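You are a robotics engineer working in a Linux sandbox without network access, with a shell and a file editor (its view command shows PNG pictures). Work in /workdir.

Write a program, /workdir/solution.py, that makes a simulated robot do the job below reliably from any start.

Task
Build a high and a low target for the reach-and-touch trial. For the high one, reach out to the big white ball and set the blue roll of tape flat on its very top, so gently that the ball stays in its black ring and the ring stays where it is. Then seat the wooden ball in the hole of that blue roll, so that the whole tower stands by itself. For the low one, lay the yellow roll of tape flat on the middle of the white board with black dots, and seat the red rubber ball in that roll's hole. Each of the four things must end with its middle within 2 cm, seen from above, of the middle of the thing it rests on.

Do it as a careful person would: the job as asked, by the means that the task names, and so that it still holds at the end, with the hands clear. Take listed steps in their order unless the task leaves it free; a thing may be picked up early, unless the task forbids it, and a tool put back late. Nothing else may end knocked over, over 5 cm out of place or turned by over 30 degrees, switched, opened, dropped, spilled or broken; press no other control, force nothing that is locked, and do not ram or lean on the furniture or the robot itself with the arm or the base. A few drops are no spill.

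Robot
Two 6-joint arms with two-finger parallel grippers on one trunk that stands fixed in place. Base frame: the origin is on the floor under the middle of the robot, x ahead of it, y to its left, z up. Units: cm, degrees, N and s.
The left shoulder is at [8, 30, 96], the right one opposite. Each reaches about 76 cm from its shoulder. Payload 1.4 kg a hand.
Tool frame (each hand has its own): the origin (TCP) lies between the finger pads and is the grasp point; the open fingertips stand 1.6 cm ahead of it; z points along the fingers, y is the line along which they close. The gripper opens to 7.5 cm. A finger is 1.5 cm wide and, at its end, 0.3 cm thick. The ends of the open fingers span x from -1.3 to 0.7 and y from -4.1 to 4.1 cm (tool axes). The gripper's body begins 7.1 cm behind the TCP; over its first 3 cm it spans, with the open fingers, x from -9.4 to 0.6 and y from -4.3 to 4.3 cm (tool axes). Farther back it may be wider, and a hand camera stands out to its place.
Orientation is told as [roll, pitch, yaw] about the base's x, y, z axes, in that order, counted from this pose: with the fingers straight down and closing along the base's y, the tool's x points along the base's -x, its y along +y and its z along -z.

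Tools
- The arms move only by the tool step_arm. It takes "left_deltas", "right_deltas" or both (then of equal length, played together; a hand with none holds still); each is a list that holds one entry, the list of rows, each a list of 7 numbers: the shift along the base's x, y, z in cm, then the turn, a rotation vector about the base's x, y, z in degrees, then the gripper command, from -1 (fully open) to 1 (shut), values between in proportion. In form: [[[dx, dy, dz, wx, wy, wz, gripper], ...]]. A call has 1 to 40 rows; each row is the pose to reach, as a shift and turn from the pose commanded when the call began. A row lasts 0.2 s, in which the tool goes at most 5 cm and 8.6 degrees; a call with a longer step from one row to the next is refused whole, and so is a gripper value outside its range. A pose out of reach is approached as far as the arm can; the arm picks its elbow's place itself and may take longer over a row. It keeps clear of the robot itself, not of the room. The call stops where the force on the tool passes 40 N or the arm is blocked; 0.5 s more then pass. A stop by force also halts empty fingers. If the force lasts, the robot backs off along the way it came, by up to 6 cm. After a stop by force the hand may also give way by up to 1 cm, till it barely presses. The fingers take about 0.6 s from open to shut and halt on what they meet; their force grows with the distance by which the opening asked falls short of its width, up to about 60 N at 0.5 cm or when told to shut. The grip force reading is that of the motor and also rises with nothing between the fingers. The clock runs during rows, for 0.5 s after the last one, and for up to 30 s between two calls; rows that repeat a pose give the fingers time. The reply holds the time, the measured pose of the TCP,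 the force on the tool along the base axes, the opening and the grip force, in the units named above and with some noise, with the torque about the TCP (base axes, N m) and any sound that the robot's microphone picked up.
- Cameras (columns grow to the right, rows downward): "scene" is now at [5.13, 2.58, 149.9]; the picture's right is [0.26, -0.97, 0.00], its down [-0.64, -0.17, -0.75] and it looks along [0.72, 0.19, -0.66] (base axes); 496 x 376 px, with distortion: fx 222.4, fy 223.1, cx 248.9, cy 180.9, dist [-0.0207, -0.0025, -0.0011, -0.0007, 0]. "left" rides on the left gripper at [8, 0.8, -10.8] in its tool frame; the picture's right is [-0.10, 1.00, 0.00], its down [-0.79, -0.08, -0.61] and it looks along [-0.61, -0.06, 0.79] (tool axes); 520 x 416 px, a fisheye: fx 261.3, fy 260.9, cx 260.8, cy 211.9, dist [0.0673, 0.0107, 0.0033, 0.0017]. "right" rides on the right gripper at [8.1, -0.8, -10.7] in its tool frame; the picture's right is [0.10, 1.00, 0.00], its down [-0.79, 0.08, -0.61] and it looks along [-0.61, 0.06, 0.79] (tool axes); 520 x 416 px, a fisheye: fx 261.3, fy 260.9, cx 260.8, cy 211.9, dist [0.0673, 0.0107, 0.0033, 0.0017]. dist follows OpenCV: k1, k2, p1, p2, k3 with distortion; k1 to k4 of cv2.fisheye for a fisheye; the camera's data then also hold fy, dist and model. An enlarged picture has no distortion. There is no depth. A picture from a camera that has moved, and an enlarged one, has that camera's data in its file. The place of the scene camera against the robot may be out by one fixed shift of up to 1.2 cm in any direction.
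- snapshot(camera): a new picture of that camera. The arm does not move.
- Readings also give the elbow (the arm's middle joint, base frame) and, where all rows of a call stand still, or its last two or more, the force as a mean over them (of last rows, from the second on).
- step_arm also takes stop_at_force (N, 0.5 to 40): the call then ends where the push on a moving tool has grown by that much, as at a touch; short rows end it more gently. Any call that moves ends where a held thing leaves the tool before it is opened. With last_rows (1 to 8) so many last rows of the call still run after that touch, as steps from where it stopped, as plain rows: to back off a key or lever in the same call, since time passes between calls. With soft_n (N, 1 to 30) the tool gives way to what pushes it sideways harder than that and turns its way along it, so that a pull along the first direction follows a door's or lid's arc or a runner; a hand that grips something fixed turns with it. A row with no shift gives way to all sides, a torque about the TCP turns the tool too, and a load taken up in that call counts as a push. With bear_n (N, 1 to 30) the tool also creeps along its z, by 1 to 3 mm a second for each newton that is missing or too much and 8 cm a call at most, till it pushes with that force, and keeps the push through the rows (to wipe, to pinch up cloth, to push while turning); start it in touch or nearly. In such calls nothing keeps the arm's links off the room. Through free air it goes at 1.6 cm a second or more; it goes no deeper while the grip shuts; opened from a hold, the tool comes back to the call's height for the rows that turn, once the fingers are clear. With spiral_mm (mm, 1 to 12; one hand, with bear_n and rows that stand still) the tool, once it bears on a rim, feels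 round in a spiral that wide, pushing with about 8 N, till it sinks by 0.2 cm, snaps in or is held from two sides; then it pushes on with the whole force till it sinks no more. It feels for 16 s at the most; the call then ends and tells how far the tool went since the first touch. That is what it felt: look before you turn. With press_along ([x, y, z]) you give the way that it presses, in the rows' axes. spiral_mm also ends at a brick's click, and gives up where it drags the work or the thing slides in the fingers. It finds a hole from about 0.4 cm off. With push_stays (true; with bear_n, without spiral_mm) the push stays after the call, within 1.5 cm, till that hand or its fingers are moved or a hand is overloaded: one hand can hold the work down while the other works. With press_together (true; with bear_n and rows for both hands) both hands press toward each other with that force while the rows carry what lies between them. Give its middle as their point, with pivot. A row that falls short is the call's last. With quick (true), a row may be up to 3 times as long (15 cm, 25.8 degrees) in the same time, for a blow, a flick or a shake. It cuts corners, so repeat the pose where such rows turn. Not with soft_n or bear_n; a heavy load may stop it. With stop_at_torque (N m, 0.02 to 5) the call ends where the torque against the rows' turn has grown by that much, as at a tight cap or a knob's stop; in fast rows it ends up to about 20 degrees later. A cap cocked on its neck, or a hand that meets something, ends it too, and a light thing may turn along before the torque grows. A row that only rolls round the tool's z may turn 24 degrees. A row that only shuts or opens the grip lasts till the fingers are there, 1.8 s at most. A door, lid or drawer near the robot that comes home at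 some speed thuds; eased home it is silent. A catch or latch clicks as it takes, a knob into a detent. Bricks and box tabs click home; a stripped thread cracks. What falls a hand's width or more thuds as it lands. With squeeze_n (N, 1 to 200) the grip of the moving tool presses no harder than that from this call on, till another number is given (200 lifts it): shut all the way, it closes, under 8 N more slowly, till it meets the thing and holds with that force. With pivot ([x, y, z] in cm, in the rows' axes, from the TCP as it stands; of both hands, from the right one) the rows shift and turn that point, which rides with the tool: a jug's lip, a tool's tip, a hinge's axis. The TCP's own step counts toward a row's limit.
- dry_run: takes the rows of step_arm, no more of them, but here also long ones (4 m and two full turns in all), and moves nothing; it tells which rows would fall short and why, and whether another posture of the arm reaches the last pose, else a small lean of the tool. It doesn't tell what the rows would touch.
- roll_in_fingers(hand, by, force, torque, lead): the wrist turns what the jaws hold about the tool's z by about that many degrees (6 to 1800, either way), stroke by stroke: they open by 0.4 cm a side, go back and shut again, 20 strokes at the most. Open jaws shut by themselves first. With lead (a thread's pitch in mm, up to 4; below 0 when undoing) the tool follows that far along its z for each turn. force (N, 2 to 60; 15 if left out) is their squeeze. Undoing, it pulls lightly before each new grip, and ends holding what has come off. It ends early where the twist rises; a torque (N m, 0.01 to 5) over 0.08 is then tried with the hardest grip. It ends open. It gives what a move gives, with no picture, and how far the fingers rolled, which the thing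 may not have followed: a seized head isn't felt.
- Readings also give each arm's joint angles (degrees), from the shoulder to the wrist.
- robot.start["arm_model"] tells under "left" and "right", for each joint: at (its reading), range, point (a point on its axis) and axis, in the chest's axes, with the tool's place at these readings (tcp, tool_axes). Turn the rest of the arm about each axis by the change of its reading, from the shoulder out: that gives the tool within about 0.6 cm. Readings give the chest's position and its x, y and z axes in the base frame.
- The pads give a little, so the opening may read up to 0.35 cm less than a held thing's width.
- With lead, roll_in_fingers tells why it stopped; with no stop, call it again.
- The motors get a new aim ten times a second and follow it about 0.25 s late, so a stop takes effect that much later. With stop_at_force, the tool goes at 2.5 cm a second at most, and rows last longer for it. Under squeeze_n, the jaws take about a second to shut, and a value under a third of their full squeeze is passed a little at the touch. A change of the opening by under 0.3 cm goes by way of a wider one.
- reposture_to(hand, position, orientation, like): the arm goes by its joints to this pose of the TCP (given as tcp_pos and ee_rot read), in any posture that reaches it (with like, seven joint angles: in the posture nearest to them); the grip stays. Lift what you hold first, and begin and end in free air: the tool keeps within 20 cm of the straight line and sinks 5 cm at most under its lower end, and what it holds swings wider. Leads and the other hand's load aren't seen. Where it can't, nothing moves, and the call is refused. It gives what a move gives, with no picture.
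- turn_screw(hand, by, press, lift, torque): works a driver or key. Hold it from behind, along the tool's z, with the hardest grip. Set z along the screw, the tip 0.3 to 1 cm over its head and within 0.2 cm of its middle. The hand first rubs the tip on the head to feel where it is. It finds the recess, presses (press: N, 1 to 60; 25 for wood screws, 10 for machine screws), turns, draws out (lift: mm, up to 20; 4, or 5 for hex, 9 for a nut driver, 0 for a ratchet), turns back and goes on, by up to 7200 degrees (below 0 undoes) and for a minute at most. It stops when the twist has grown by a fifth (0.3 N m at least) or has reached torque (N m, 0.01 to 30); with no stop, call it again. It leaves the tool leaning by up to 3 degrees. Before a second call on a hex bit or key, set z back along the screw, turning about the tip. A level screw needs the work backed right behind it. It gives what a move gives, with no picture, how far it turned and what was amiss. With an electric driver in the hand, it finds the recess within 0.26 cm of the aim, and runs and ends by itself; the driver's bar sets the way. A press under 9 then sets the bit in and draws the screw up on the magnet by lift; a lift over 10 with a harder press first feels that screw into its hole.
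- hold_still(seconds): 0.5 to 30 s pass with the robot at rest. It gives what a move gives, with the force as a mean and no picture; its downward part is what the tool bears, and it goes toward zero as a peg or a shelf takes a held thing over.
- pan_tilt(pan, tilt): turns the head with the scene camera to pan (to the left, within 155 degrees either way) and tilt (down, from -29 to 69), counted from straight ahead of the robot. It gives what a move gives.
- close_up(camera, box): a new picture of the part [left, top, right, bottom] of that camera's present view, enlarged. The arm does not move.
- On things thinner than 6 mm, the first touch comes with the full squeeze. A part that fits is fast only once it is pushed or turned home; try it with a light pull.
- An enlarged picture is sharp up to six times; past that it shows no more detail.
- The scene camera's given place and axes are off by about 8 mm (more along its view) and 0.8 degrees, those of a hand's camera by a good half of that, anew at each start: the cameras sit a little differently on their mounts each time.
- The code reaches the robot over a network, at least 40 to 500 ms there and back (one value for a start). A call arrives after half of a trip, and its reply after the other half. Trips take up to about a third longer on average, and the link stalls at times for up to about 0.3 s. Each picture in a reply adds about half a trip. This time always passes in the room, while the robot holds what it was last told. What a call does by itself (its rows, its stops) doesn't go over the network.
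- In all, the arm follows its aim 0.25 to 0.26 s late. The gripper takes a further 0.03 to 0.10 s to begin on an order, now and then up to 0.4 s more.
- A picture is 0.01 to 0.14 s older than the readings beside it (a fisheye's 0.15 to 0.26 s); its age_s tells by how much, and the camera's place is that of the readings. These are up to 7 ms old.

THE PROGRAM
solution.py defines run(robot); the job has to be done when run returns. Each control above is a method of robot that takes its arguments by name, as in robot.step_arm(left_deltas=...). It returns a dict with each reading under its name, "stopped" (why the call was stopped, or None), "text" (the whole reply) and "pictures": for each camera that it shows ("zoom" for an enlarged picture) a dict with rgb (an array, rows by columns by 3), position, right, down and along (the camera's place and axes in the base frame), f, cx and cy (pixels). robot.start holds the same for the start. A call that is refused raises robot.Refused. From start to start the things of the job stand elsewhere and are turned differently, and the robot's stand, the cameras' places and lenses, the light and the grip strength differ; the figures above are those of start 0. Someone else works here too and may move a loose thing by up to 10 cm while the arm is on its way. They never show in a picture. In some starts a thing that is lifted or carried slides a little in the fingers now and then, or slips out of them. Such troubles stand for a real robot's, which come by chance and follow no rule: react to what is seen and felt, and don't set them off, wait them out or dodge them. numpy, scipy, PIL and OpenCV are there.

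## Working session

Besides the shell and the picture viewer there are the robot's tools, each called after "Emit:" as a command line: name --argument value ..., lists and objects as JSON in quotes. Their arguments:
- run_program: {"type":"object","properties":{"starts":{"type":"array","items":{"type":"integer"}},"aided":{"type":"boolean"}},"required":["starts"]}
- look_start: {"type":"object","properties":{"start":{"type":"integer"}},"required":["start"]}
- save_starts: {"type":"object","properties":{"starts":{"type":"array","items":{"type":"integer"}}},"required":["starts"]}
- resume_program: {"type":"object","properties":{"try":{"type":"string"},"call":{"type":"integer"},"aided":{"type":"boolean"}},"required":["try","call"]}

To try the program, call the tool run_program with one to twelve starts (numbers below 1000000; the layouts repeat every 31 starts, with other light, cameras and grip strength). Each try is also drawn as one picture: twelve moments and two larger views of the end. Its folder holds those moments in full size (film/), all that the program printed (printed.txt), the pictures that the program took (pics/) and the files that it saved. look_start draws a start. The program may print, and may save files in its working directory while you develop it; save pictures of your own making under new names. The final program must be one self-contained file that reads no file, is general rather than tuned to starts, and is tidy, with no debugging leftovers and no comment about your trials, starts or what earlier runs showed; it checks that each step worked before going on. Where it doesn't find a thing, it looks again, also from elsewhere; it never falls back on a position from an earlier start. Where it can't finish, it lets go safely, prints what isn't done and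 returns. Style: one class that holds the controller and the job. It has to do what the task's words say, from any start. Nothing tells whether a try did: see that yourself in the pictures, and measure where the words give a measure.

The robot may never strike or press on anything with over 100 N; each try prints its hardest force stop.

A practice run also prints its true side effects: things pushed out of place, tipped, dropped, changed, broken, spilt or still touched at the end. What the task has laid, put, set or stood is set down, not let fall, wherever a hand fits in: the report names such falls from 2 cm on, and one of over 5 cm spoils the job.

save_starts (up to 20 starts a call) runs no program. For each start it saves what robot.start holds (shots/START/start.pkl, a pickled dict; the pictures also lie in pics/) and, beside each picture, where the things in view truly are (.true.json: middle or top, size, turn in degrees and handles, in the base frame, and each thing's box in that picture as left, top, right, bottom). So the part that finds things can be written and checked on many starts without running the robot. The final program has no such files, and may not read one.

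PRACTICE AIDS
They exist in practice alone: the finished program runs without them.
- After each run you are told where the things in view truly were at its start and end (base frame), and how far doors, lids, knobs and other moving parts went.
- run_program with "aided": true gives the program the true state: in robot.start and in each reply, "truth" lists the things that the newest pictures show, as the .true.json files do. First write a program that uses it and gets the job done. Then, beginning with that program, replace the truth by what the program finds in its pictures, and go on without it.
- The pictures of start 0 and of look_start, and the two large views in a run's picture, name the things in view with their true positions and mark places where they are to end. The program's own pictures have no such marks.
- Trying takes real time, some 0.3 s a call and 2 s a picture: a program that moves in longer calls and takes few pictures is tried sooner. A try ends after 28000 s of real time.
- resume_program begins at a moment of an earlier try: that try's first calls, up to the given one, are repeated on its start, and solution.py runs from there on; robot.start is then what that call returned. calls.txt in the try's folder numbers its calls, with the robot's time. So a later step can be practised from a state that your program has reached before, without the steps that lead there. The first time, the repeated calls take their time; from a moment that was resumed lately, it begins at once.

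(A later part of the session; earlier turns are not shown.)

```bash
cd /workdir; cat > tab.py <<'E'
import json,pickle
for s in range(31):
    d=pickle.load(open(f'shots/{s}/start.pkl','rb'))
    T={}
    for c in ['scene','left','right']:
        for t in json.load(open(f'shots/{s}/pics/000_{c}.true.json'))['things']:
            T[(t['name'],tuple(t['centre']))]=t
    print(s,d['left_tcp_pos'],d['right_tcp_pos'],d['head pan, tilt'],d['chest position'],d['pictures']['scene']['position'],d['pictures']['scene']['f'],d['pictures']['left']['f'])
    for (n,c),t in T.items():
        if 'size' in t: print('     ',n,c,t['size'],t['yaw'],t['tilt'],t['foot_top_z'])
E
python3 tab.py
python3 -c "
from PIL import Image
for k in range(0,31,8):
    im=Image.new('RGB',(496*4,376*2))
    for i in range(8):
        if k+i<31: im.paste(Image.open(f'shots/{k+i}/pics/000_scene.png'),(496*(i%4),376*(i//4)))
    im.save(f'pics/sheet{k}.png')
Image.open('shots/0/pics/000_scene.png').resize((496*3,376*3),Image.LANCZOS).save('pics/s0.png')
"
```

```text
0 [39.83, 30.04, 88.47] [39.74, -30.11, 88.41] [14.9, 41.6] [-0.0, -0.0, 96.0] [  5.13   2.58 149.9 ] 222.4 261.3
      insulating tape (54.4, -17.6, 85.9) [6.2, 6.2, 1.9] -99.0 0 [85.0, 86.9]
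      white ball (71.0, -22.0, 90.2) [10.0, 10.0, 10.0] -90.0 0 [85.2, 95.2]
      wooden ball (45.0, -7.0, 87.5) [5.0, 5.0, 5.0] -90.0 0 [85.0, 90.0]
      insulating tape (53.2, 15.9, 85.9) [6.2, 6.2, 1.9] -22.0 0 [85.0, 86.9]
      dot calibration board (54.0, 3.0, 85.3) [15.0, 0.6, 11.0] -90.0 90 [85.0, 85.6]
      red ball (42.0, 20.0, 88.0) [6.0, 6.0, 6.0] -90.0 0 [85.0, 91.0]
      touch probe (46.0, 53.9, 86.0) [22.2, 2.4, 2.1] -90.0 0 [85.0, 87.1]
      rubber ball ring (71.0, -22.0, 85.7) [7.9, 7.9, 1.4] -90.0 0 [85.0, 86.4]
1 [39.73, 30.12, 88.51] [39.44, -29.94, 88.39] [-11.0, 49.9] [-0.0, 0.01, 95.99] [  4.39  -1.74 148.51] 242.6 261.3
      insulating tape (50.3, -16.1, 85.9) [6.2, 6.2, 1.9] -152.0 0 [85.0, 86.9]
      white ball (71.0, -22.0, 90.2) [10.0, 10.0, 10.0] -90.0 0 [85.2, 95.2]
      wooden ball (45.0, -7.0, 87.5) [5.0, 5.0, 5.0] -90.0 0 [85.0, 90.0]
      insulating tape (51.0, 20.1, 85.9) [6.2, 6.2, 1.9] 68.0 0 [85.0, 86.9]
      dot calibration board (54.0, 3.0, 85.3) [15.0, 0.6, 11.0] -90.0 90 [85.0, 85.6]
      red ball (42.0, 20.0, 88.0) [6.0, 6.0, 6.0] -90.0 0 [85.0, 91.0]
      touch probe (46.0, 53.9, 86.0) [22.2, 2.4, 2.1] -90.0 0 [85.0, 87.1]
      rubber ball ring (71.0, -22.0, 85.7) [7.9, 7.9, 1.4] -90.0 0 [85.0, 86.4]
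2 [39.78, 30.3, 88.52] [39.67, -30.31, 88.41] [5.7, 51.7] [0.01, -0.01, 96.0] [  4.29   0.88 148.22] 263.1 261.3
      insulating tape (60.2, -12.4, 85.9) [6.2, 6.2, 1.9] -74.0 0 [85.0, 86.9]
      white ball (71.0, -22.0, 90.2) [10.0, 10.0, 10.0] -90.0 0 [85.2, 95.2]
      wooden ball (45.0, -7.0, 87.5) [5.0, 5.0, 5.0] -90.0 0 [85.0, 90.0]
      insulating tape (42.6, 11.3, 85.9) [6.2, 6.2, 1.9] -18.0 0 [85.0, 86.9]
      dot calibration board (54.0, 3.0, 85.3) [15.0, 0.6, 11.0] -90.0 90 [85.0, 85.6]
      red ball (42.0, 20.0, 88.0) [6.0, 6.0, 6.0] -90.0 0 [85.0, 91.0]
      touch probe (46.0, 53.9, 86.0) [22.2, 2.4, 2.1] -90.0 0 [85.0, 87.1]
      rubber ball ring (71.0, -22.0, 85.7) [7.9, 7.9, 1.4] -90.0 0 [85.0, 86.4]
3 [30.6, 29.99, 88.51] [39.94, -30.3, 88.45] [-1.9, 52.7] [0.01, 0.02, 96.0] [  4.21  -0.29 148.07] 260.5 261.3
      insulating tape (57.9, -15.9, 85.9) [6.2, 6.2, 1.9] 53.0 0 [85.0, 86.9]
      white ball (71.0, -17.0, 90.2) [10.0, 10.0, 10.0] -90.0 0 [85.2, 95.2]
      wooden ball (45.0, -2.0, 87.5) [5.0, 5.0, 5.0] -90.0 0 [85.0, 90.0]
      insulating tape (56.1, 25.3, 85.9) [6.2, 6.2, 1.9] 173.0 0 [85.0, 86.9]
      dot calibration board (54.0, 8.0, 85.3) [15.0, 0.6, 11.0] -90.0 90 [85.0, 85.6]
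      red ball (42.0, 25.0, 88.0) [6.0, 6.0, 6.0] -90.0 0 [85.0, 91.0]
      rubber ball ring (71.0, -17.0, 85.7) [7.9, 7.9, 1.4] -90.0 0 [85.0, 86.4]
      touch probe (46.0, 58.9, 86.0) [22.2, 2.4, 2.1] -90.0 0 [85.0, 87.1]
4 [39.42, 29.71, 89.18] [39.72, -29.96, 88.43] [-8.3, 51.6] [0.01, 0.01, 96.0] [  4.25  -1.29 148.24] 217.0 261.3
      insulating tape (64.4, -25.8, 85.9) [6.2, 6.2, 1.9] -133.0 0 [85.0, 86.9]
      white ball (76.0, -27.0, 90.2) [10.0, 10.0, 10.0] -90.0 0 [85.2, 95.2]
      wooden ball (50.0, -12.0, 87.5) [5.0, 5.0, 5.0] -90.0 0 [85.0, 90.0]
      insulating tape (57.5, 15.1, 85.9) [6.2, 6.2, 1.9] 99.0 0 [85.0, 86.9]
      dot calibration board (59.0, -2.0, 85.3) [15.0, 0.6, 11.0] -90.0 90 [85.0, 85.6]
      red ball (47.0, 15.0, 88.0) [6.0, 6.0, 6.0] -90.0 0 [85.0, 91.0]
      touch probe (51.0, 48.9, 86.0) [22.2, 2.4, 2.1] -90.0 0 [85.0, 87.1]
      rubber ball ring (76.0, -27.0, 85.7) [7.9, 7.9, 1.4] -90.0 0 [85.0, 86.4]
5 [30.67, 30.26, 88.53] [39.37, -30.27, 88.47] [8.6, 46.8] [-0.0, 0.0, 95.99] [  4.81   1.43 149.01] 245.7 261.3
      insulating tape (42.4, -10.1, 85.9) [6.2, 6.2, 1.9] 131.0 0 [85.0, 86.9]
      white ball (66.0, -17.0, 90.2) [10.0, 10.0, 10.0] -90.0 0 [85.2, 95.2]
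      wooden ball (40.0, -2.0, 87.5) [5.0, 5.0, 5.0] -90.0 0 [85.0, 90.0]
      insulating tape (48.2, 25.2, 85.9) [6.2, 6.2, 1.9] -117.0 0 [85.0, 86.9]
      dot calibration board (49.0, 8.0, 85.3) [15.0, 0.6, 11.0] -90.0 90 [85.0, 85.6]
      red ball (37.0, 25.0, 88.0) [6.0, 6.0, 6.0] -90.0 0 [85.0, 91.0]
      rubber ball ring (66.0, -17.0, 85.7) [7.9, 7.9, 1.4] -90.0 0 [85.0, 86.4]
      touch probe (41.0, 58.9, 86.0) [22.2, 2.4, 2.1] -90.0 0 [85.0, 87.1]
6 [39.91, 30.13, 88.56] [39.68, -29.96, 88.44] [-3.9, 59.5] [0.01, 0.01, 96.01] [  3.25  -0.53 147.07] 261.7 261.3
      insulating tape (50.2, -14.9, 85.9) [6.2, 6.2, 1.9] 143.0 0 [85.0, 86.9]
      white ball (66.0, -22.0, 90.2) [10.0, 10.0, 10.0] -90.0 0 [85.2, 95.2]
      wooden ball (40.0, -7.0, 87.5) [5.0, 5.0, 5.0] -90.0 0 [85.0, 90.0]
      insulating tape (34.8, 11.4, 85.9) [6.2, 6.2, 1.9] 164.0 0 [85.0, 86.9]
      dot calibration board (49.0, 3.0, 85.3) [15.0, 0.6, 11.0] -90.0 90 [85.0, 85.6]
      red ball (37.0, 20.0, 88.0) [6.0, 6.0, 6.0] -90.0 0 [85.0, 91.0]
      rubber ball ring (66.0, -22.0, 85.7) [7.9, 7.9, 1.4] -90.0 0 [85.0, 86.4]
      touch probe (41.0, 53.9, 86.0) [22.2, 2.4, 2.1] -90.0 0 [85.0, 87.1]
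7 [39.79, 29.77, 88.52] [39.92, -29.96, 88.44] [-4.5, 48.8] [0.01, -0.01, 96.01] [  4.67  -0.74 148.69] 276.9 261.3
      insulating tape (63.5, -12.2, 85.9) [6.2, 6.2, 1.9] 10.0 0 [85.0, 86.9]
      white ball (71.0, -22.0, 90.2) [10.0, 10.0, 10.0] -90.0 0 [85.2, 95.2]
      wooden ball (45.0, -7.0, 87.5) [5.0, 5.0, 5.0] -90.0 0 [85.0, 90.0]
      insulating tape (54.3, 15.9, 85.9) [6.2, 6.2, 1.9] -22.0 0 [85.0, 86.9]
      dot calibration board (54.0, 3.0, 85.3) [15.0, 0.6, 11.0] -90.0 90 [85.0, 85.6]
      red ball (42.0, 20.0, 88.0) [6.0, 6.0, 6.0] -90.0 0 [85.0, 91.0]
      touch probe (46.0, 53.9, 86.0) [22.2, 2.4, 2.1] -90.0 0 [85.0, 87.1]
      rubber ball ring (71.0, -22.0, 85.7) [7.9, 7.9, 1.4] -90.0 0 [85.0, 86.4]
8 [30.57, 29.85, 88.48] [39.79, -29.94, 88.47] [-6.1, 60.8] [0.0, 0.01, 96.0] [  3.03  -0.81 146.9 ] 243.2 261.3
      insulating tape (43.7, -14.5, 85.9) [6.2, 6.2, 1.9] 88.0 0 [85.0, 86.9]
      white ball (66.0, -17.0, 90.2) [10.0, 10.0, 10.0] -90.0 0 [85.2, 95.2]
      wooden ball (40.0, -2.0, 87.5) [5.0, 5.0, 5.0] -90.0 0 [85.0, 90.0]
      insulating tape (38.5, 13.6, 85.9) [6.2, 6.2, 1.9] 6.0 0 [85.0, 86.9]
      dot calibration board (49.0, 8.0, 85.3) [15.0, 0.6, 11.0] -90.0 90 [85.0, 85.6]
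      red ball (37.0, 25.0, 88.0) [6.0, 6.0, 6.0] -90.0 0 [85.0, 91.0]
      rubber ball ring (66.0, -17.0, 85.7) [7.9, 7.9, 1.4] -90.0 0 [85.0, 86.4]
      touch probe (41.0, 58.9, 86.0) [22.2, 2.4, 2.1] -90.0 0 [85.0, 87.1]
9 [39.95, 29.76, 88.58] [39.81, -29.97, 88.44] [-9.3, 49.2] [-0.01, -0.01, 96.0] [  4.52  -1.49 148.62] 213.1 261.3
      insulating tape (55.9, -12.1, 85.9) [6.2, 6.2, 1.9] 85.0 0 [85.0, 86.9]
      white ball (66.0, -22.0, 90.2) [10.0, 10.0, 10.0] -90.0 0 [85.2, 95.2]
      wooden ball (40.0, -7.0, 87.5) [5.0, 5.0, 5.0] -90.0 0 [85.0, 90.0]
      insulating tape (52.3, 16.6, 85.9) [6.2, 6.2, 1.9] -169.0 0 [85.0, 86.9]
      dot calibration board (49.0, 3.0, 85.3) [15.0, 0.6, 11.0] -90.0 90 [85.0, 85.6]
      red ball (37.0, 20.0, 88.0) [6.0, 6.0, 6.0] -90.0 0 [85.0, 91.0]
      rubber ball ring (66.0, -22.0, 85.7) [7.9, 7.9, 1.4] -90.0 0 [85.0, 86.4]
      touch probe (41.0, 53.9, 86.0) [22.2, 2.4, 2.1] -90.0 0 [85.0, 87.1]
10 [39.76, 30.14, 88.46] [39.74, -30.28, 88.42] [9.7, 58.3] [0.0, -0.0, 96.0] [  3.32   1.36 147.24] 259.4 261.3
      insulating tape (55.4, -16.1, 85.9) [6.2, 6.2, 1.9] -107.0 0 [85.0, 86.9]
      white ball (71.0, -22.0, 90.2) [10.0, 10.0, 10.0] -90.0 0 [85.2, 95.2]
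      wooden ball (45.0, -7.0, 87.5) [5.0, 5.0, 5.0] -90.0 0 [85.0, 90.0]
      insulating tape (54.8, 16.9, 85.9) [6.2, 6.2, 1.9] 114.0 0 [85.0, 86.9]
      dot calibration board (54.0, 3.0, 85.3) [15.0, 0.6, 11.0] -90.0 90 [85.0, 85.6]
      red ball (42.0, 20.0, 88.0) [6.0, 6.0, 6.0] -90.0 0 [85.0, 91.0]
      touch probe (46.0, 53.9, 86.0) [22.2, 2.4, 2.1] -90.0 0 [85.0, 87.1]
      rubber ball ring (71.0, -22.0, 85.7) [7.9, 7.9, 1.4] -90.0 0 [85.0, 86.4]
11 [39.83, 30.29, 88.6] [39.81, -30.07, 88.46] [1.2, 43.3] [0.0, -0.0, 96.01] [  5.3    0.22 149.61] 252.6 261.3
      insulating tape (56.5, -20.4, 85.9) [6.2, 6.2, 1.9] 149.0 0 [85.0, 86.9]
      white ball (71.0, -22.0, 90.2) [10.0, 10.0, 10.0] -90.0 0 [85.2, 95.2]
      wooden ball (45.0, -7.0, 87.5) [5.0, 5.0, 5.0] -90.0 0 [85.0, 90.0]
      insulating tape (50.5, 24.1, 85.9) [6.2, 6.2, 1.9] -92.0 0 [85.0, 86.9]
      dot calibration board (54.0, 3.0, 85.3) [15.0, 0.6, 11.0] -90.0 90 [85.0, 85.6]
      red ball (42.0, 20.0, 88.0) [6.0, 6.0, 6.0] -90.0 0 [85.0, 91.0]
      touch probe (46.0, 53.9, 86.0) [22.2, 2.4, 2.1] -90.0 0 [85.0, 87.1]
      rubber ball ring (71.0, -22.0, 85.7) [7.9, 7.9, 1.4] -90.0 0 [85.0, 86.4]
12 [30.66, 29.9, 88.46] [39.73, -30.27, 88.42] [7.9, 53.5] [-0.02, 0.01, 96.0] [  4.01   1.19 147.94] 270.8 261.3
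      insulating tape (48.4, -12.5, 85.9) [6.2, 6.2, 1.9] -108.0 0 [85.0, 86.9]
      white ball (66.0, -17.0, 90.2) [10.0, 10.0, 10.0] -90.0 0 [85.2, 95.2]
      wooden ball (40.0, -2.0, 87.5) [5.0, 5.0, 5.0] -90.0 0 [85.0, 90.0]
      insulating tape (49.8, 21.1, 85.9) [6.2, 6.2, 1.9] -92.0 0 [85.0, 86.9]
      dot calibration board (49.0, 8.0, 85.3) [15.0, 0.6, 11.0] -90.0 90 [85.0, 85.6]
      red ball (37.0, 25.0, 88.0) [6.0, 6.0, 6.0] -90.0 0 [85.0, 91.0]
      rubber ball ring (66.0, -17.0, 85.7) [7.9, 7.9, 1.4] -90.0 0 [85.0, 86.4]
      touch probe (41.0, 58.9, 86.0) [22.2, 2.4, 2.1] -90.0 0 [85.0, 87.1]
13 [30.58, 30.1, 88.99] [39.81, -30.31, 88.76] [3.5, 56.8] [-0.0, 0.0, 96.0] [  3.64   0.5  147.45] 247.5 261.3
      insulating tape (61.5, -5.7, 85.9) [6.2, 6.2, 1.9] -68.0 0 [85.0, 86.9]
      white ball (66.0, -17.0, 90.2) [10.0, 10.0, 10.0] -90.0 0 [85.2, 95.2]
      wooden ball (40.0, -2.0, 87.5) [5.0, 5.0, 5.0] -90.0 0 [85.0, 90.0]
      insulating tape (49.2, 21.9, 85.9) [6.2, 6.2, 1.9] 56.0 0 [85.0, 86.9]
      dot calibration board (49.0, 8.0, 85.3) [15.0, 0.6, 11.0] -90.0 90 [85.0, 85.6]
      red ball (37.0, 25.0, 88.0) [6.0, 6.0, 6.0] -90.0 0 [85.0, 91.0]
      rubber ball ring (66.0, -17.0, 85.7) [7.9, 7.9, 1.4] -90.0 0 [85.0, 86.4]
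      touch probe (41.0, 58.9, 86.0) [22.2, 2.4, 2.1] -90.0 0 [85.0, 87.1]
14 [30.62, 30.2, 88.47] [39.66, -30.28, 88.44] [20.1, 42.8] [0.01, 0.01, 95.99] [  4.74   3.42 149.69] 214.7 261.3
      insulating tape (50.8, -10.8, 85.9) [6.2, 6.2, 1.9] -20.0 0 [85.0, 86.9]
      white ball (71.0, -17.0, 90.2) [10.0, 10.0, 10.0] -90.0 0 [85.2, 95.2]
      wooden ball (45.0, -2.0, 87.5) [5.0, 5.0, 5.0] -90.0 0 [85.0, 90.0]
      insulating tape (51.1, 23.9, 85.9) [6.2, 6.2, 1.9] 119.0 0 [85.0, 86.9]
      dot calibration board (54.0, 8.0, 85.3) [15.0, 0.6, 11.0] -90.0 90 [85.0, 85.6]
      red ball (42.0, 25.0, 88.0) [6.0, 6.0, 6.0] -90.0 0 [85.0, 91.0]
      rubber ball ring (71.0, -17.0, 85.7) [7.9, 7.9, 1.4] -90.0 0 [85.0, 86.4]
      touch probe (46.0, 58.9, 86.0) [22.2, 2.4, 2.1] -90.0 0 [85.0, 87.1]
15 [30.77, 29.76, 88.47] [39.76, -30.25, 88.43] [-4.2, 48.1] [-0.0, 0.01, 95.99] [  4.75  -0.68 148.8 ] 263.7 261.3
      insulating tape (55.3, -15.0, 85.9) [6.2, 6.2, 1.9] -146.0 0 [85.0, 86.9]
      white ball (66.0, -17.0, 90.2) [10.0, 10.0, 10.0] -90.0 0 [85.2, 95.2]
      wooden ball (40.0, -2.0, 87.5) [5.0, 5.0, 5.0] -90.0 0 [85.0, 90.0]
      insulating tape (51.3, 25.3, 85.9) [6.2, 6.2, 1.9] 72.0 0 [85.0, 86.9]
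      dot calibration board (49.0, 8.0, 85.3) [15.0, 0.6, 11.0] -90.0 90 [85.0, 85.6]
      red ball (37.0, 25.0, 88.0) [6.0, 6.0, 6.0] -90.0 0 [85.0, 91.0]
      rubber ball ring (66.0, -17.0, 85.7) [7.9, 7.9, 1.4] -90.0 0 [85.0, 86.4]
      touch probe (41.0, 58.9, 86.0) [22.2, 2.4, 2.1] -90.0 0 [85.0, 87.1]
16 [39.69, 30.06, 88.55] [39.82, -30.22, 88.45] [-7.6, 54.9] [0.0, -0.01, 95.97] [  3.84  -1.13 147.73] 241.4 261.3
      insulating tape (44.8, -15.3, 85.9) [6.2, 6.2, 1.9] 64.0 0 [85.0, 86.9]
      white ball (66.0, -22.0, 90.2) [10.0, 10.0, 10.0] -90.0 0 [85.2, 95.2]
      wooden ball (40.0, -7.0, 87.5) [5.0, 5.0, 5.0] -90.0 0 [85.0, 90.0]
      insulating tape (50.1, 20.0, 85.9) [6.2, 6.2, 1.9] 44.0 0 [85.0, 86.9]
      dot calibration board (49.0, 3.0, 85.3) [15.0, 0.6, 11.0] -90.0 90 [85.0, 85.6]
      red ball (37.0, 20.0, 88.0) [6.0, 6.0, 6.0] -90.0 0 [85.0, 91.0]
      rubber ball ring (66.0, -22.0, 85.7) [7.9, 7.9, 1.4] -90.0 0 [85.0, 86.4]
      touch probe (41.0, 53.9, 86.0) [22.2, 2.4, 2.1] -90.0 0 [85.0, 87.1]
17 [30.47, 30.04, 88.37] [39.8, -30.15, 88.29] [8.6, 52.0] [0.0, -0.01, 95.99] [  4.19   1.34 148.17] 270.0 261.3
      insulating tape (51.4, -10.6, 85.9) [6.2, 6.2, 1.9] -21.0 0 [85.0, 86.9]
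      white ball (71.0, -17.0, 90.2) [10.0, 10.0, 10.0] -90.0 0 [85.2, 95.2]
      wooden ball (45.0, -2.0, 87.5) [5.0, 5.0, 5.0] -90.0 0 [85.0, 90.0]
      insulating tape (56.0, 22.5, 85.9) [6.2, 6.2, 1.9] 158.0 0 [85.0, 86.9]
      dot calibration board (54.0, 8.0, 85.3) [15.0, 0.6, 11.0] -90.0 90 [85.0, 85.6]
      red ball (42.0, 25.0, 88.0) [6.0, 6.0, 6.0] -90.0 0 [85.0, 91.0]
      rubber ball ring (71.0, -17.0, 85.7) [7.9, 7.9, 1.4] -90.0 0 [85.0, 86.4]
      touch probe (46.0, 58.9, 86.0) [22.2, 2.4, 2.1] -90.0 0 [85.0, 87.1]
18 [39.71, 29.93, 88.54] [39.76, -29.93, 88.45] [10.7, 40.6] [0.0, -0.0, 96.01] [  5.39   1.89 150.08] 223.7 261.3
      insulating tape (60.3, -25.4, 85.9) [6.2, 6.2, 1.9] -134.0 0 [85.0, 86.9]
      white ball (71.0, -27.0, 90.2) [10.0, 10.0, 10.0] -90.0 0 [85.2, 95.2]
      wooden ball (45.0, -12.0, 87.5) [5.0, 5.0, 5.0] -90.0 0 [85.0, 90.0]
      insulating tape (50.4, 14.1, 85.9) [6.2, 6.2, 1.9] 106.0 0 [85.0, 86.9]
      dot calibration board (54.0, -2.0, 85.3) [15.0, 0.6, 11.0] -90.0 90 [85.0, 85.6]
      red ball (42.0, 15.0, 88.0) [6.0, 6.0, 6.0] -90.0 0 [85.0, 91.0]
      touch probe (46.0, 48.9, 86.0) [22.2, 2.4, 2.1] -90.0 0 [85.0, 87.1]
      rubber ball ring (71.0, -27.0, 85.7) [7.9, 7.9, 1.4] -90.0 0 [85.0, 86.4]
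19 [39.82, 29.95, 88.56] [39.71, -30.27, 88.43] [13.5, 44.0] [0.01, -0.0, 96.01] [  4.96   2.3  149.48] 278.4 261.3
      insulating tape (55.0, -15.6, 85.9) [6.2, 6.2, 1.9] 98.0 0 [85.0, 86.9]
      white ball (71.0, -22.0, 90.2) [10.0, 10.0, 10.0] -90.0 0 [85.2, 95.2]
      wooden ball (45.0, -7.0, 87.5) [5.0, 5.0, 5.0] -90.0 0 [85.0, 90.0]
      insulating tape (56.3, 18.0, 85.9) [6.2, 6.2, 1.9] 169.0 0 [85.0, 86.9]
      dot calibration board (54.0, 3.0, 85.3) [15.0, 0.6, 11.0] -90.0 90 [85.0, 85.6]
      red ball (42.0, 20.0, 88.0) [6.0, 6.0, 6.0] -90.0 0 [85.0, 91.0]
      touch probe (46.0, 53.9, 86.0) [22.2, 2.4, 2.1] -90.0 0 [85.0, 87.1]
      rubber ball ring (71.0, -22.0, 85.7) [7.9, 7.9, 1.4] -90.0 0 [85.0, 86.4]
20 [39.54, 29.82, 89.65] [39.79, -30.06, 88.44] [-11.7, 57.6] [-0.02, -0.01, 96.0] [  3.37  -1.65 147.34] 220.9 261.3
      insulating tape (55.2, -17.3, 85.9) [6.2, 6.2, 1.9] 146.0 0 [85.0, 86.9]
      white ball (71.0, -22.0, 90.2) [10.0, 10.0, 10.0] -90.0 0 [85.2, 95.2]
      wooden ball (45.0, -7.0, 87.5) [5.0, 5.0, 5.0] -90.0 0 [85.0, 90.0]
      insulating tape (51.5, 16.4, 85.9) [6.2, 6.2, 1.9] 6.0 0 [85.0, 86.9]
      dot calibration board (54.0, 3.0, 85.3) [15.0, 0.6, 11.0] -90.0 90 [85.0, 85.6]
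      red ball (42.0, 20.0, 88.0) [6.0, 6.0, 6.0] -90.0 0 [85.0, 91.0]
      touch probe (46.0, 53.9, 86.0) [22.2, 2.4, 2.1] -90.0 0 [85.0, 87.1]
      rubber ball ring (71.0, -22.0, 85.7) [7.9, 7.9, 1.4] -90.0 0 [85.0, 86.4]
21 [39.73, 29.74, 88.5] [39.87, -29.97, 88.38] [-10.8, 53.6] [0.01, -0.0, 96.0] [  3.94  -1.63 147.93] 244.4 261.3
      insulating tape (49.2, -16.1, 85.9) [6.2, 6.2, 1.9] 106.0 0 [85.0, 86.9]
      white ball (71.0, -22.0, 90.2) [10.0, 10.0, 10.0] -90.0 0 [85.2, 95.2]
      wooden ball (45.0, -7.0, 87.5) [5.0, 5.0, 5.0] -90.0 0 [85.0, 90.0]
      insulating tape (50.7, 20.3, 85.9) [6.2, 6.2, 1.9] 1.0 0 [85.0, 86.9]
      dot calibration board (54.0, 3.0, 85.3) [15.0, 0.6, 11.0] -90.0 90 [85.0, 85.6]
      red ball (42.0, 20.0, 88.0) [6.0, 6.0, 6.0] -90.0 0 [85.0, 91.0]
      touch probe (46.0, 53.9, 86.0) [22.2, 2.4, 2.1] -90.0 0 [85.0, 87.1]
      rubber ball ring (71.0, -22.0, 85.7) [7.9, 7.9, 1.4] -90.0 0 [85.0, 86.4]
22 [30.31, 29.96, 89.07] [39.77, -30.27, 88.44] [13.3, 57.5] [0.01, 0.0, 96.0] [  3.34   1.87 147.36] 240.5 261.3
      insulating tape (57.7, -6.3, 85.9) [6.2, 6.2, 1.9] 78.0 0 [85.0, 86.9]
      white ball (66.0, -17.0, 90.2) [10.0, 10.0, 10.0] -90.0 0 [85.2, 95.2]
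      wooden ball (40.0, -2.0, 87.5) [5.0, 5.0, 5.0] -90.0 0 [85.0, 90.0]
      insulating tape (45.6, 21.5, 85.9) [6.2, 6.2, 1.9] -85.0 0 [85.0, 86.9]
      dot calibration board (49.0, 8.0, 85.3) [15.0, 0.6, 11.0] -90.0 90 [85.0, 85.6]
      red ball (37.0, 25.0, 88.0) [6.0, 6.0, 6.0] -90.0 0 [85.0, 91.0]
      rubber ball ring (66.0, -17.0, 85.7) [7.9, 7.9, 1.4] -90.0 0 [85.0, 86.4]
      touch probe (41.0, 58.9, 86.0) [22.2, 2.4, 2.1] -90.0 0 [85.0, 87.1]
23 [39.88, 30.14, 88.61] [40.01, -29.97, 88.47] [13.4, 55.3] [-0.01, -0.0, 96.0] [  3.63   1.96 147.68] 239.9 261.3
      insulating tape (56.9, -19.2, 85.9) [6.2, 6.2, 1.9] -4.0 0 [85.0, 86.9]
      white ball (71.0, -22.0, 90.2) [10.0, 10.0, 10.0] -90.0 0 [85.2, 95.2]
      wooden ball (45.0, -7.0, 87.5) [5.0, 5.0, 5.0] -90.0 0 [85.0, 90.0]
      insulating tape (51.2, 16.2, 85.9) [6.2, 6.2, 1.9] 178.0 0 [85.0, 86.9]
      dot calibration board (54.0, 3.0, 85.3) [15.0, 0.6, 11.0] -90.0 90 [85.0, 85.6]
      red ball (42.0, 20.0, 88.0) [6.0, 6.0, 6.0] -90.0 0 [85.0, 91.0]
      touch probe (46.0, 53.9, 86.0) [22.2, 2.4, 2.1] -90.0 0 [85.0, 87.1]
      rubber ball ring (71.0, -22.0, 85.7) [7.9, 7.9, 1.4] -90.0 0 [85.0, 86.4]
24 [39.81, 29.93, 88.59] [39.36, -30.2, 88.46] [9.4, 47.0] [-0.0, -0.01, 95.99] [  4.78   1.55 148.98] 256.1 261.3
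      insulating tape (46.8, -18.5, 85.9) [6.2, 6.2, 1.9] 92.0 0 [85.0, 86.9]
      white ball (66.0, -22.0, 90.2) [10.0, 10.0, 10.0] -90.0 0 [85.2, 95.2]
      wooden ball (40.0, -7.0, 87.5) [5.0, 5.0, 5.0] -90.0 0 [85.0, 90.0]
      insulating tape (50.0, 21.1, 85.9) [6.2, 6.2, 1.9] -133.0 0 [85.0, 86.9]
      dot calibration board (49.0, 3.0, 85.3) [15.0, 0.6, 11.0] -90.0 90 [85.0, 85.6]
      red ball (37.0, 20.0, 88.0) [6.0, 6.0, 6.0] -90.0 0 [85.0, 91.0]
      rubber ball ring (66.0, -22.0, 85.7) [7.9, 7.9, 1.4] -90.0 0 [85.0, 86.4]
      touch probe (41.0, 53.9, 86.0) [22.2, 2.4, 2.1] -90.0 0 [85.0, 87.1]
25 [39.82, 29.93, 88.56] [39.76, -30.04, 88.44] [3.5, 53.0] [0.01, -0.01, 96.01] [  4.15   0.54 148.02] 232.3 261.3
      insulating tape (52.6, -19.0, 85.9) [6.2, 6.2, 1.9] -75.0 0 [85.0, 86.9]
      white ball (66.0, -22.0, 90.2) [10.0, 10.0, 10.0] -90.0 0 [85.2, 95.2]
      wooden ball (40.0, -7.0, 87.5) [5.0, 5.0, 5.0] -90.0 0 [85.0, 90.0]
      insulating tape (48.2, 20.6, 85.9) [6.2, 6.2, 1.9] -175.0 0 [85.0, 86.9]
      dot calibration board (49.0, 3.0, 85.3) [15.0, 0.6, 11.0] -90.0 90 [85.0, 85.6]
      red ball (37.0, 20.0, 88.0) [6.0, 6.0, 6.0] -90.0 0 [85.0, 91.0]
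      rubber ball ring (66.0, -22.0, 85.7) [7.9, 7.9, 1.4] -90.0 0 [85.0, 86.4]
      touch probe (41.0, 53.9, 86.0) [22.2, 2.4, 2.1] -90.0 0 [85.0, 87.1]
26 [39.65, 30.2, 88.9] [39.87, -29.94, 88.43] [-8.4, 52.6] [-0.0, 0.02, 96.0] [  4.11  -1.29 148.07] 263.6 261.3
      insulating tape (56.2, -18.8, 85.9) [6.2, 6.2, 1.9] 28.0 0 [85.0, 86.9]
      white ball (71.0, -22.0, 90.2) [10.0, 10.0, 10.0] -90.0 0 [85.2, 95.2]
      wooden ball (45.0, -7.0, 87.5) [5.0, 5.0, 5.0] -90.0 0 [85.0, 90.0]
      insulating tape (51.3, 21.4, 85.9) [6.2, 6.2, 1.9] -30.0 0 [85.0, 86.9]
      dot calibration board (54.0, 3.0, 85.3) [15.0, 0.6, 11.0] -90.0 90 [85.0, 85.6]
      red ball (42.0, 20.0, 88.0) [6.0, 6.0, 6.0] -90.0 0 [85.0, 91.0]
      touch probe (46.0, 53.9, 86.0) [22.2, 2.4, 2.1] -90.0 0 [85.0, 87.1]
      rubber ball ring (71.0, -22.0, 85.7) [7.9, 7.9, 1.4] -90.0 0 [85.0, 86.4]
27 [39.33, 30.06, 89.15] [39.82, -29.93, 88.45] [2.8, 51.8] [-0.0, 0.0, 95.99] [  4.31   0.43 148.21] 214.7 261.3
      insulating tape (45.9, -21.3, 85.9) [6.2, 6.2, 1.9] -154.0 0 [85.0, 86.9]
      white ball (66.0, -27.0, 90.2) [10.0, 10.0, 10.0] -90.0 0 [85.2, 95.2]
      wooden ball (40.0, -12.0, 87.5) [5.0, 5.0, 5.0] -90.0 0 [85.0, 90.0]
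      insulating tape (49.8, 13.5, 85.9) [6.2, 6.2, 1.9] -45.0 0 [85.0, 86.9]
      dot calibration board (49.0, -2.0, 85.3) [15.0, 0.6, 11.0] -90.0 90 [85.0, 85.6]
      red ball (37.0, 15.0, 88.0) [6.0, 6.0, 6.0] -90.0 0 [85.0, 91.0]
      touch probe (41.0, 48.9, 86.0) [22.2, 2.4, 2.1] -90.0 0 [85.0, 87.1]
      rubber ball ring (66.0, -27.0, 85.7) [7.9, 7.9, 1.4] -90.0 0 [85.0, 86.4]
28 [39.69, 29.99, 88.54] [39.81, -30.07, 88.48] [4.4, 53.7] [-0.01, -0.02, 95.98] [  4.05   0.67 147.92] 218.5 261.3
      insulating tape (58.3, -16.2, 85.9) [6.2, 6.2, 1.9] -45.0 0 [85.0, 86.9]
      white ball (71.0, -22.0, 90.2) [10.0, 10.0, 10.0] -90.0 0 [85.2, 95.2]
      wooden ball (45.0, -7.0, 87.5) [5.0, 5.0, 5.0] -90.0 0 [85.0, 90.0]
      insulating tape (53.1, 19.4, 85.9) [6.2, 6.2, 1.9] 88.0 0 [85.0, 86.9]
      dot calibration board (54.0, 3.0, 85.3) [15.0, 0.6, 11.0] -90.0 90 [85.0, 85.6]
      red ball (42.0, 20.0, 88.0) [6.0, 6.0, 6.0] -90.0 0 [85.0, 91.0]
      touch probe (46.0, 53.9, 86.0) [22.2, 2.4, 2.1] -90.0 0 [85.0, 87.1]
      rubber ball ring (71.0, -22.0, 85.7) [7.9, 7.9, 1.4] -90.0 0 [85.0, 86.4]
29 [39.83, 29.73, 88.62] [39.8, -29.88, 88.45] [-8.2, 46.3] [-0.01, 0.01, 95.99] [  4.88  -1.37 149.1 ] 223.9 261.3
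      insulating tape (60.7, -17.0, 85.9) [6.2, 6.2, 1.9] -80.0 0 [85.0, 86.9]
      white ball (71.0, -22.0, 90.2) [10.0, 10.0, 10.0] -90.0 0 [85.2, 95.2]
      wooden ball (45.0, -7.0, 87.5) [5.0, 5.0, 5.0] -90.0 0 [85.0, 90.0]
      insulating tape (52.7, 16.8, 85.9) [6.2, 6.2, 1.9] -123.0 0 [85.0, 86.9]
      dot calibration board (54.0, 3.0, 85.3) [15.0, 0.6, 11.0] -90.0 90 [85.0, 85.6]
      red ball (42.0, 20.0, 88.0) [6.0, 6.0, 6.0] -90.0 0 [85.0, 91.0]
      touch probe (46.0, 53.9, 86.0) [22.2, 2.4, 2.1] -90.0 0 [85.0, 87.1]
      rubber ball ring (71.0, -22.0, 85.7) [7.9, 7.9, 1.4] -90.0 0 [85.0, 86.4]
30 [39.79, 29.97, 88.61] [39.4, -30.33, 88.42] [-10.4, 48.4] [0.01, 0.0, 95.98] [  4.58  -1.69 148.75] 238.6 261.3
      insulating tape (53.2, -14.5, 85.9) [6.2, 6.2, 1.9] -104.0 0 [85.0, 86.9]
      white ball (66.0, -22.0, 90.2) [10.0, 10.0, 10.0] -90.0 0 [85.2, 95.2]
      wooden ball (40.0, -7.0, 87.5) [5.0, 5.0, 5.0] -90.0 0 [85.0, 90.0]
      insulating tape (50.0, 18.2, 85.9) [6.2, 6.2, 1.9] -151.0 0 [85.0, 86.9]
      dot calibration board (49.0, 3.0, 85.3) [15.0, 0.6, 11.0] -90.0 90 [85.0, 85.6]
      red ball (37.0, 20.0, 88.0) [6.0, 6.0, 6.0] -90.0 0 [85.0, 91.0]
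      rubber ball ring (66.0, -22.0, 85.7) [7.9, 7.9, 1.4] -90.0 0 [85.0, 86.4]
      touch probe (41.0, 53.9, 86.0) [22.2, 2.4, 2.1] -90.0 0 [85.0, 87.1]
```

View /workdir/pics/s0.png

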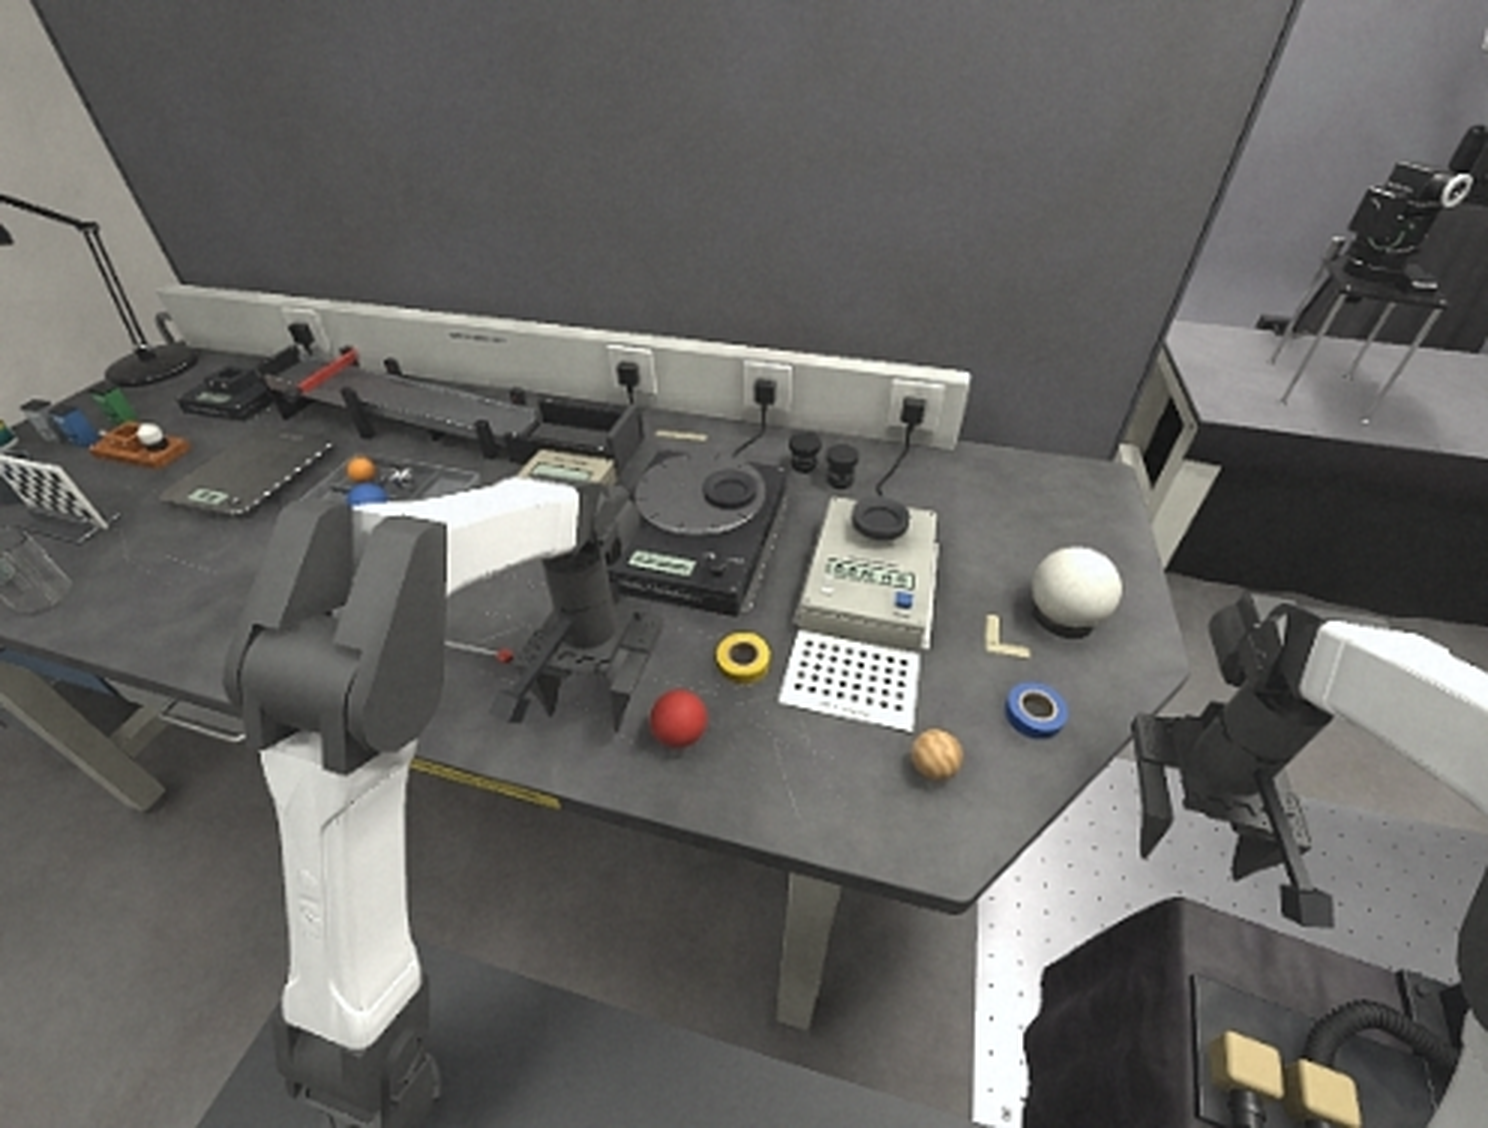

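View /workdir/pics/sheet0.png

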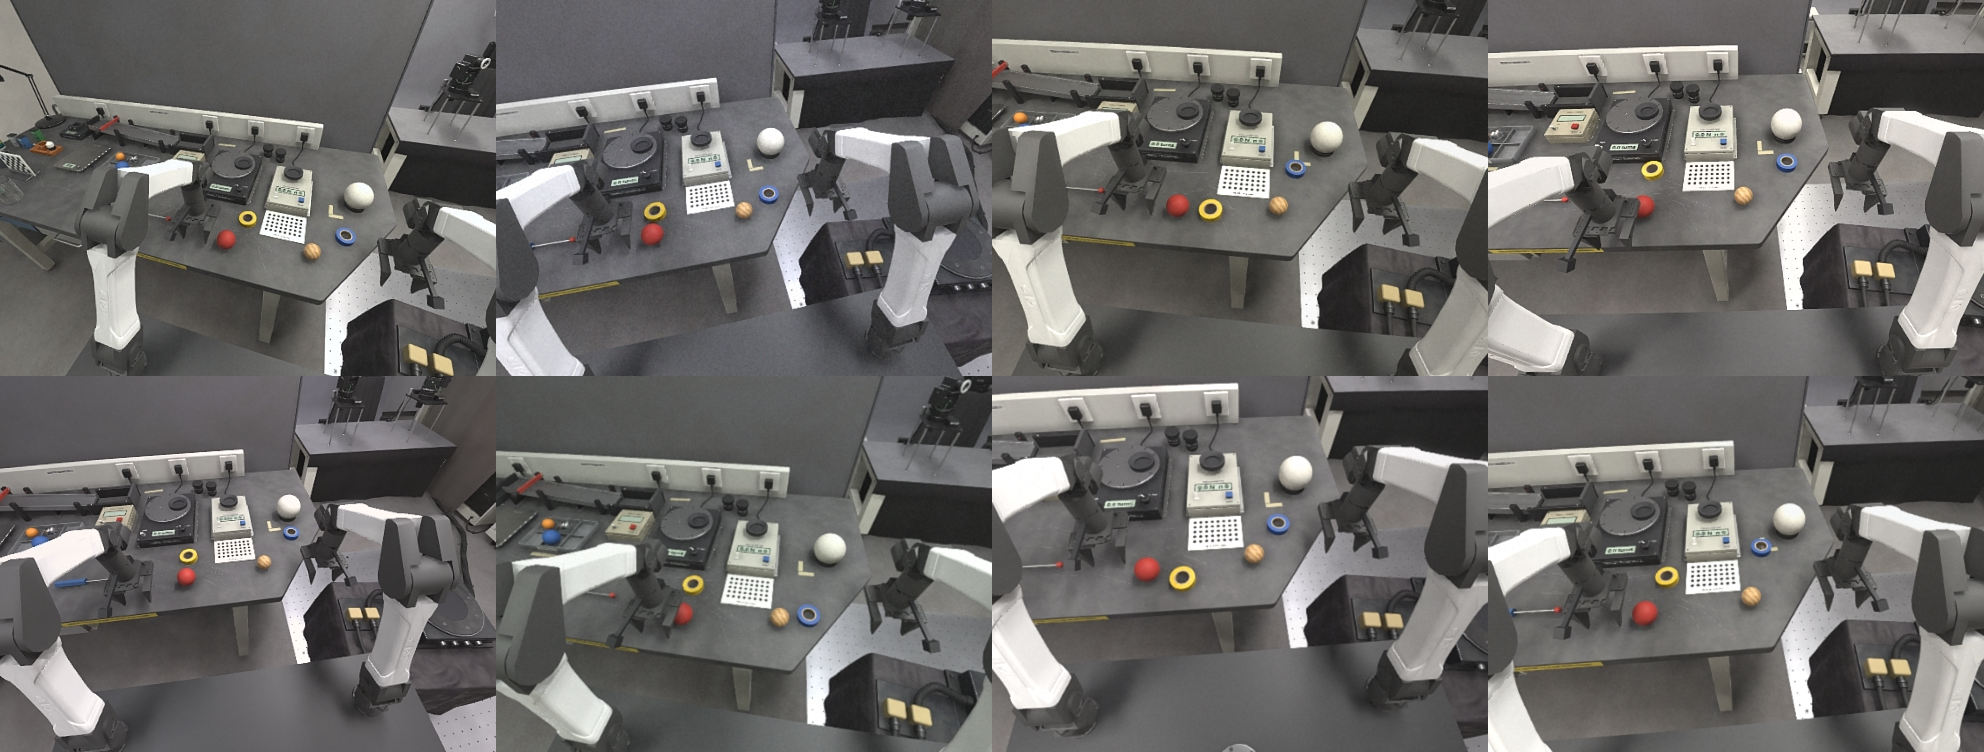

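```bash
mkdir -p /workdir/dev; cd /workdir/dev; mv ../tab.py .; cat > kin.py <<'E'
import numpy as np, pickle
from scipy.spatial.transform import Rotation as Rot
from scipy.optimize import least_squares
R0=np.diag([-1.,1,-1])
class Arm:
    def __init__(s,start,hand):
        m=start['arm_model'][hand]; k=[0,1,3,4,5,6]
        s.at=np.array(m['at'])[k]; s.rng=np.array(m['range'])[k]
        c=np.array(start['chest position'])
        s.pt=np.array(m['point'])[k]+c; s.ax=np.array(m['axis'])[k]; s.ax/=np.linalg.norm(s.ax,axis=1)[:,None]
        s.tcp=np.array(m['tcp'])+c; s.R=np.array(m['tool_axes']).T
    def fk(s,q,all=False):
        R=np.eye(3); t=np.zeros(3); P=[];A=[]
        for i in range(6):
            P.append(R@s.pt[i]+t);A.append(R@s.ax[i])
            Ri=Rot.from_rotvec(s.ax[i]*np.radians(q[i]-s.at[i])).as_matrix()
            t=t+R@(s.pt[i]-Ri@s.pt[i]); R=R@Ri
        if all: return R@s.tcp+t,R@s.R,np.array(P),np.array(A)
        return R@s.tcp+t,R@s.R
    def ik(s,p,R,q0=None,margin=0):
        q=np.array(s.at if q0 is None else q0,float)
        for it in range(60):
            pp,RR,P,A=s.fk(q,True)
            e=np.r_[p-pp,20*Rot.from_matrix(R@RR.T).as_rotvec()]
            if np.linalg.norm(e)<0.01: break
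            J=np.vstack([np.cross(A,pp-P).T,20*A.T])
            dq=np.degrees(J.T@np.linalg.solve(J@J.T+1.0*np.eye(6),e))
            dq*=min(1,20/np.abs(dq).max())
            q=np.clip(q+dq,s.rng[:,0]+margin,s.rng[:,1]-margin)
        return q,np.linalg.norm(e)
def ori(yaw,tilt):
    return Rot.from_euler('z',yaw,degrees=True).as_matrix()@Rot.from_euler('y',-tilt,degrees=True).as_matrix()@R0
if __name__=='__main__':
    np.set_printoptions(precision=1,suppress=True,linewidth=200)
    st=pickle.load(open('../shots/0/start.pkl','rb'))
    a=Arm(st,'right')
    print(a.R, Rot.from_euler('xyz',st['right_ee_rot'],degrees=True).as_matrix()@R0)
    for p in [(66,-22,97.5),(71,-17,97.5),(76,-27,97.5),(76,-17,97.5),(76,-27,102)]:
        print(p)
        for tilt in range(-90,91,10):
            row=''
            for yaw in range(-180,180,10):
                q,e=a.ik(np.array(p),ori(yaw,tilt))
                row+='#' if e<0.05 else ('+' if e<1 else '.')
            print('%4d'%tilt,row)
E
time python3 kin.py
```

```text
[[-1. -0.  0.]
 [-0.  1.  0.]
 [-0.  0. -1.]] [[-1. -0.  0.]
 [ 0.  1.  0.]
 [-0.  0. -1.]]
(66, -22, 97.5)
 -90 ....................................
 -80 ....................................
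 -70 .......+............................
 -60 .......+............................
 -50 ...............................#....
 -40 ....................................
 -30 ....................................
 -20 ....................................
 -10 ....................................
   0 ....................................
  10 ....................................
  20 ....................................
  30 ....................................
  40 .................+++++..............
  50 ...............########+............
  60 .............+###########...........
  70 .............############+..........
  80 ............+#############..........
  90 ............##############+.........
(71, -17, 97.5)
 -90 ....................................
 -80 ....................................
 -70 ....................................
 -60 ....................................
 -50 ....................................
 -40 ....................................
 -30 ....................................
 -20 ....................................
 -10 ....................................
   0 ....................................
  10 ....................................
  20 ....................................
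  30 ....................................
  40 ....................................
  50 ....................................
  60 ................#######.............
  70 ...............#########+...........
  80 ..............###########+..........
  90 .............#############..........
(76, -27, 97.5)
 -90 ....................................
 -80 ....................................
 -70 ....................................
 -60 ....................................
 -50 ....................................
 -40 ....................................
 -30 ....................................
 -20 ....................................
 -10 ....................................
   0 ....................................
  10 ....................................
  20 ....................................
  30 ....................................
  40 ....................................
  50 ....................................
  60 ..................++................
  70 ...............+######..............
  80 ..............#########.............
  90 .............+##########............
(76, -17, 97.5)
 -90 ....................................
 -80 ....................................
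 -70 ....................................
 -60 ....................................
 -50 ....................................
 -40 ....................................
 -30 ....................................
 -20 ....................................
 -10 ....................................
   0 ....................................
  10 ....................................
  20 ....................................
  30 ....................................
  40 ....................................
  50 ....................................
  60 ....................................
  70 .................#####+.............
  80 ...............+#######+............
  90 ...............#########............
(76, -27, 102)
 -90 ....................................
 -80 ....................................
 -70 ....................................
 -60 ....................................
 -50 ....................................
 -40 ....................................
 -30 ....................................
 -20 ....................................
 -10 ....................................
   0 ....................................
  10 ....................................
  20 ....................................
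  30 ....................................
  40 ....................................
  50 ....................................
  60 ....................................
  70 ................+####+..............
  80 ..............+########.............
  90 ..............#########+............
real	0m36.079s
user	0m35.866s
sys	0m0.121s
```

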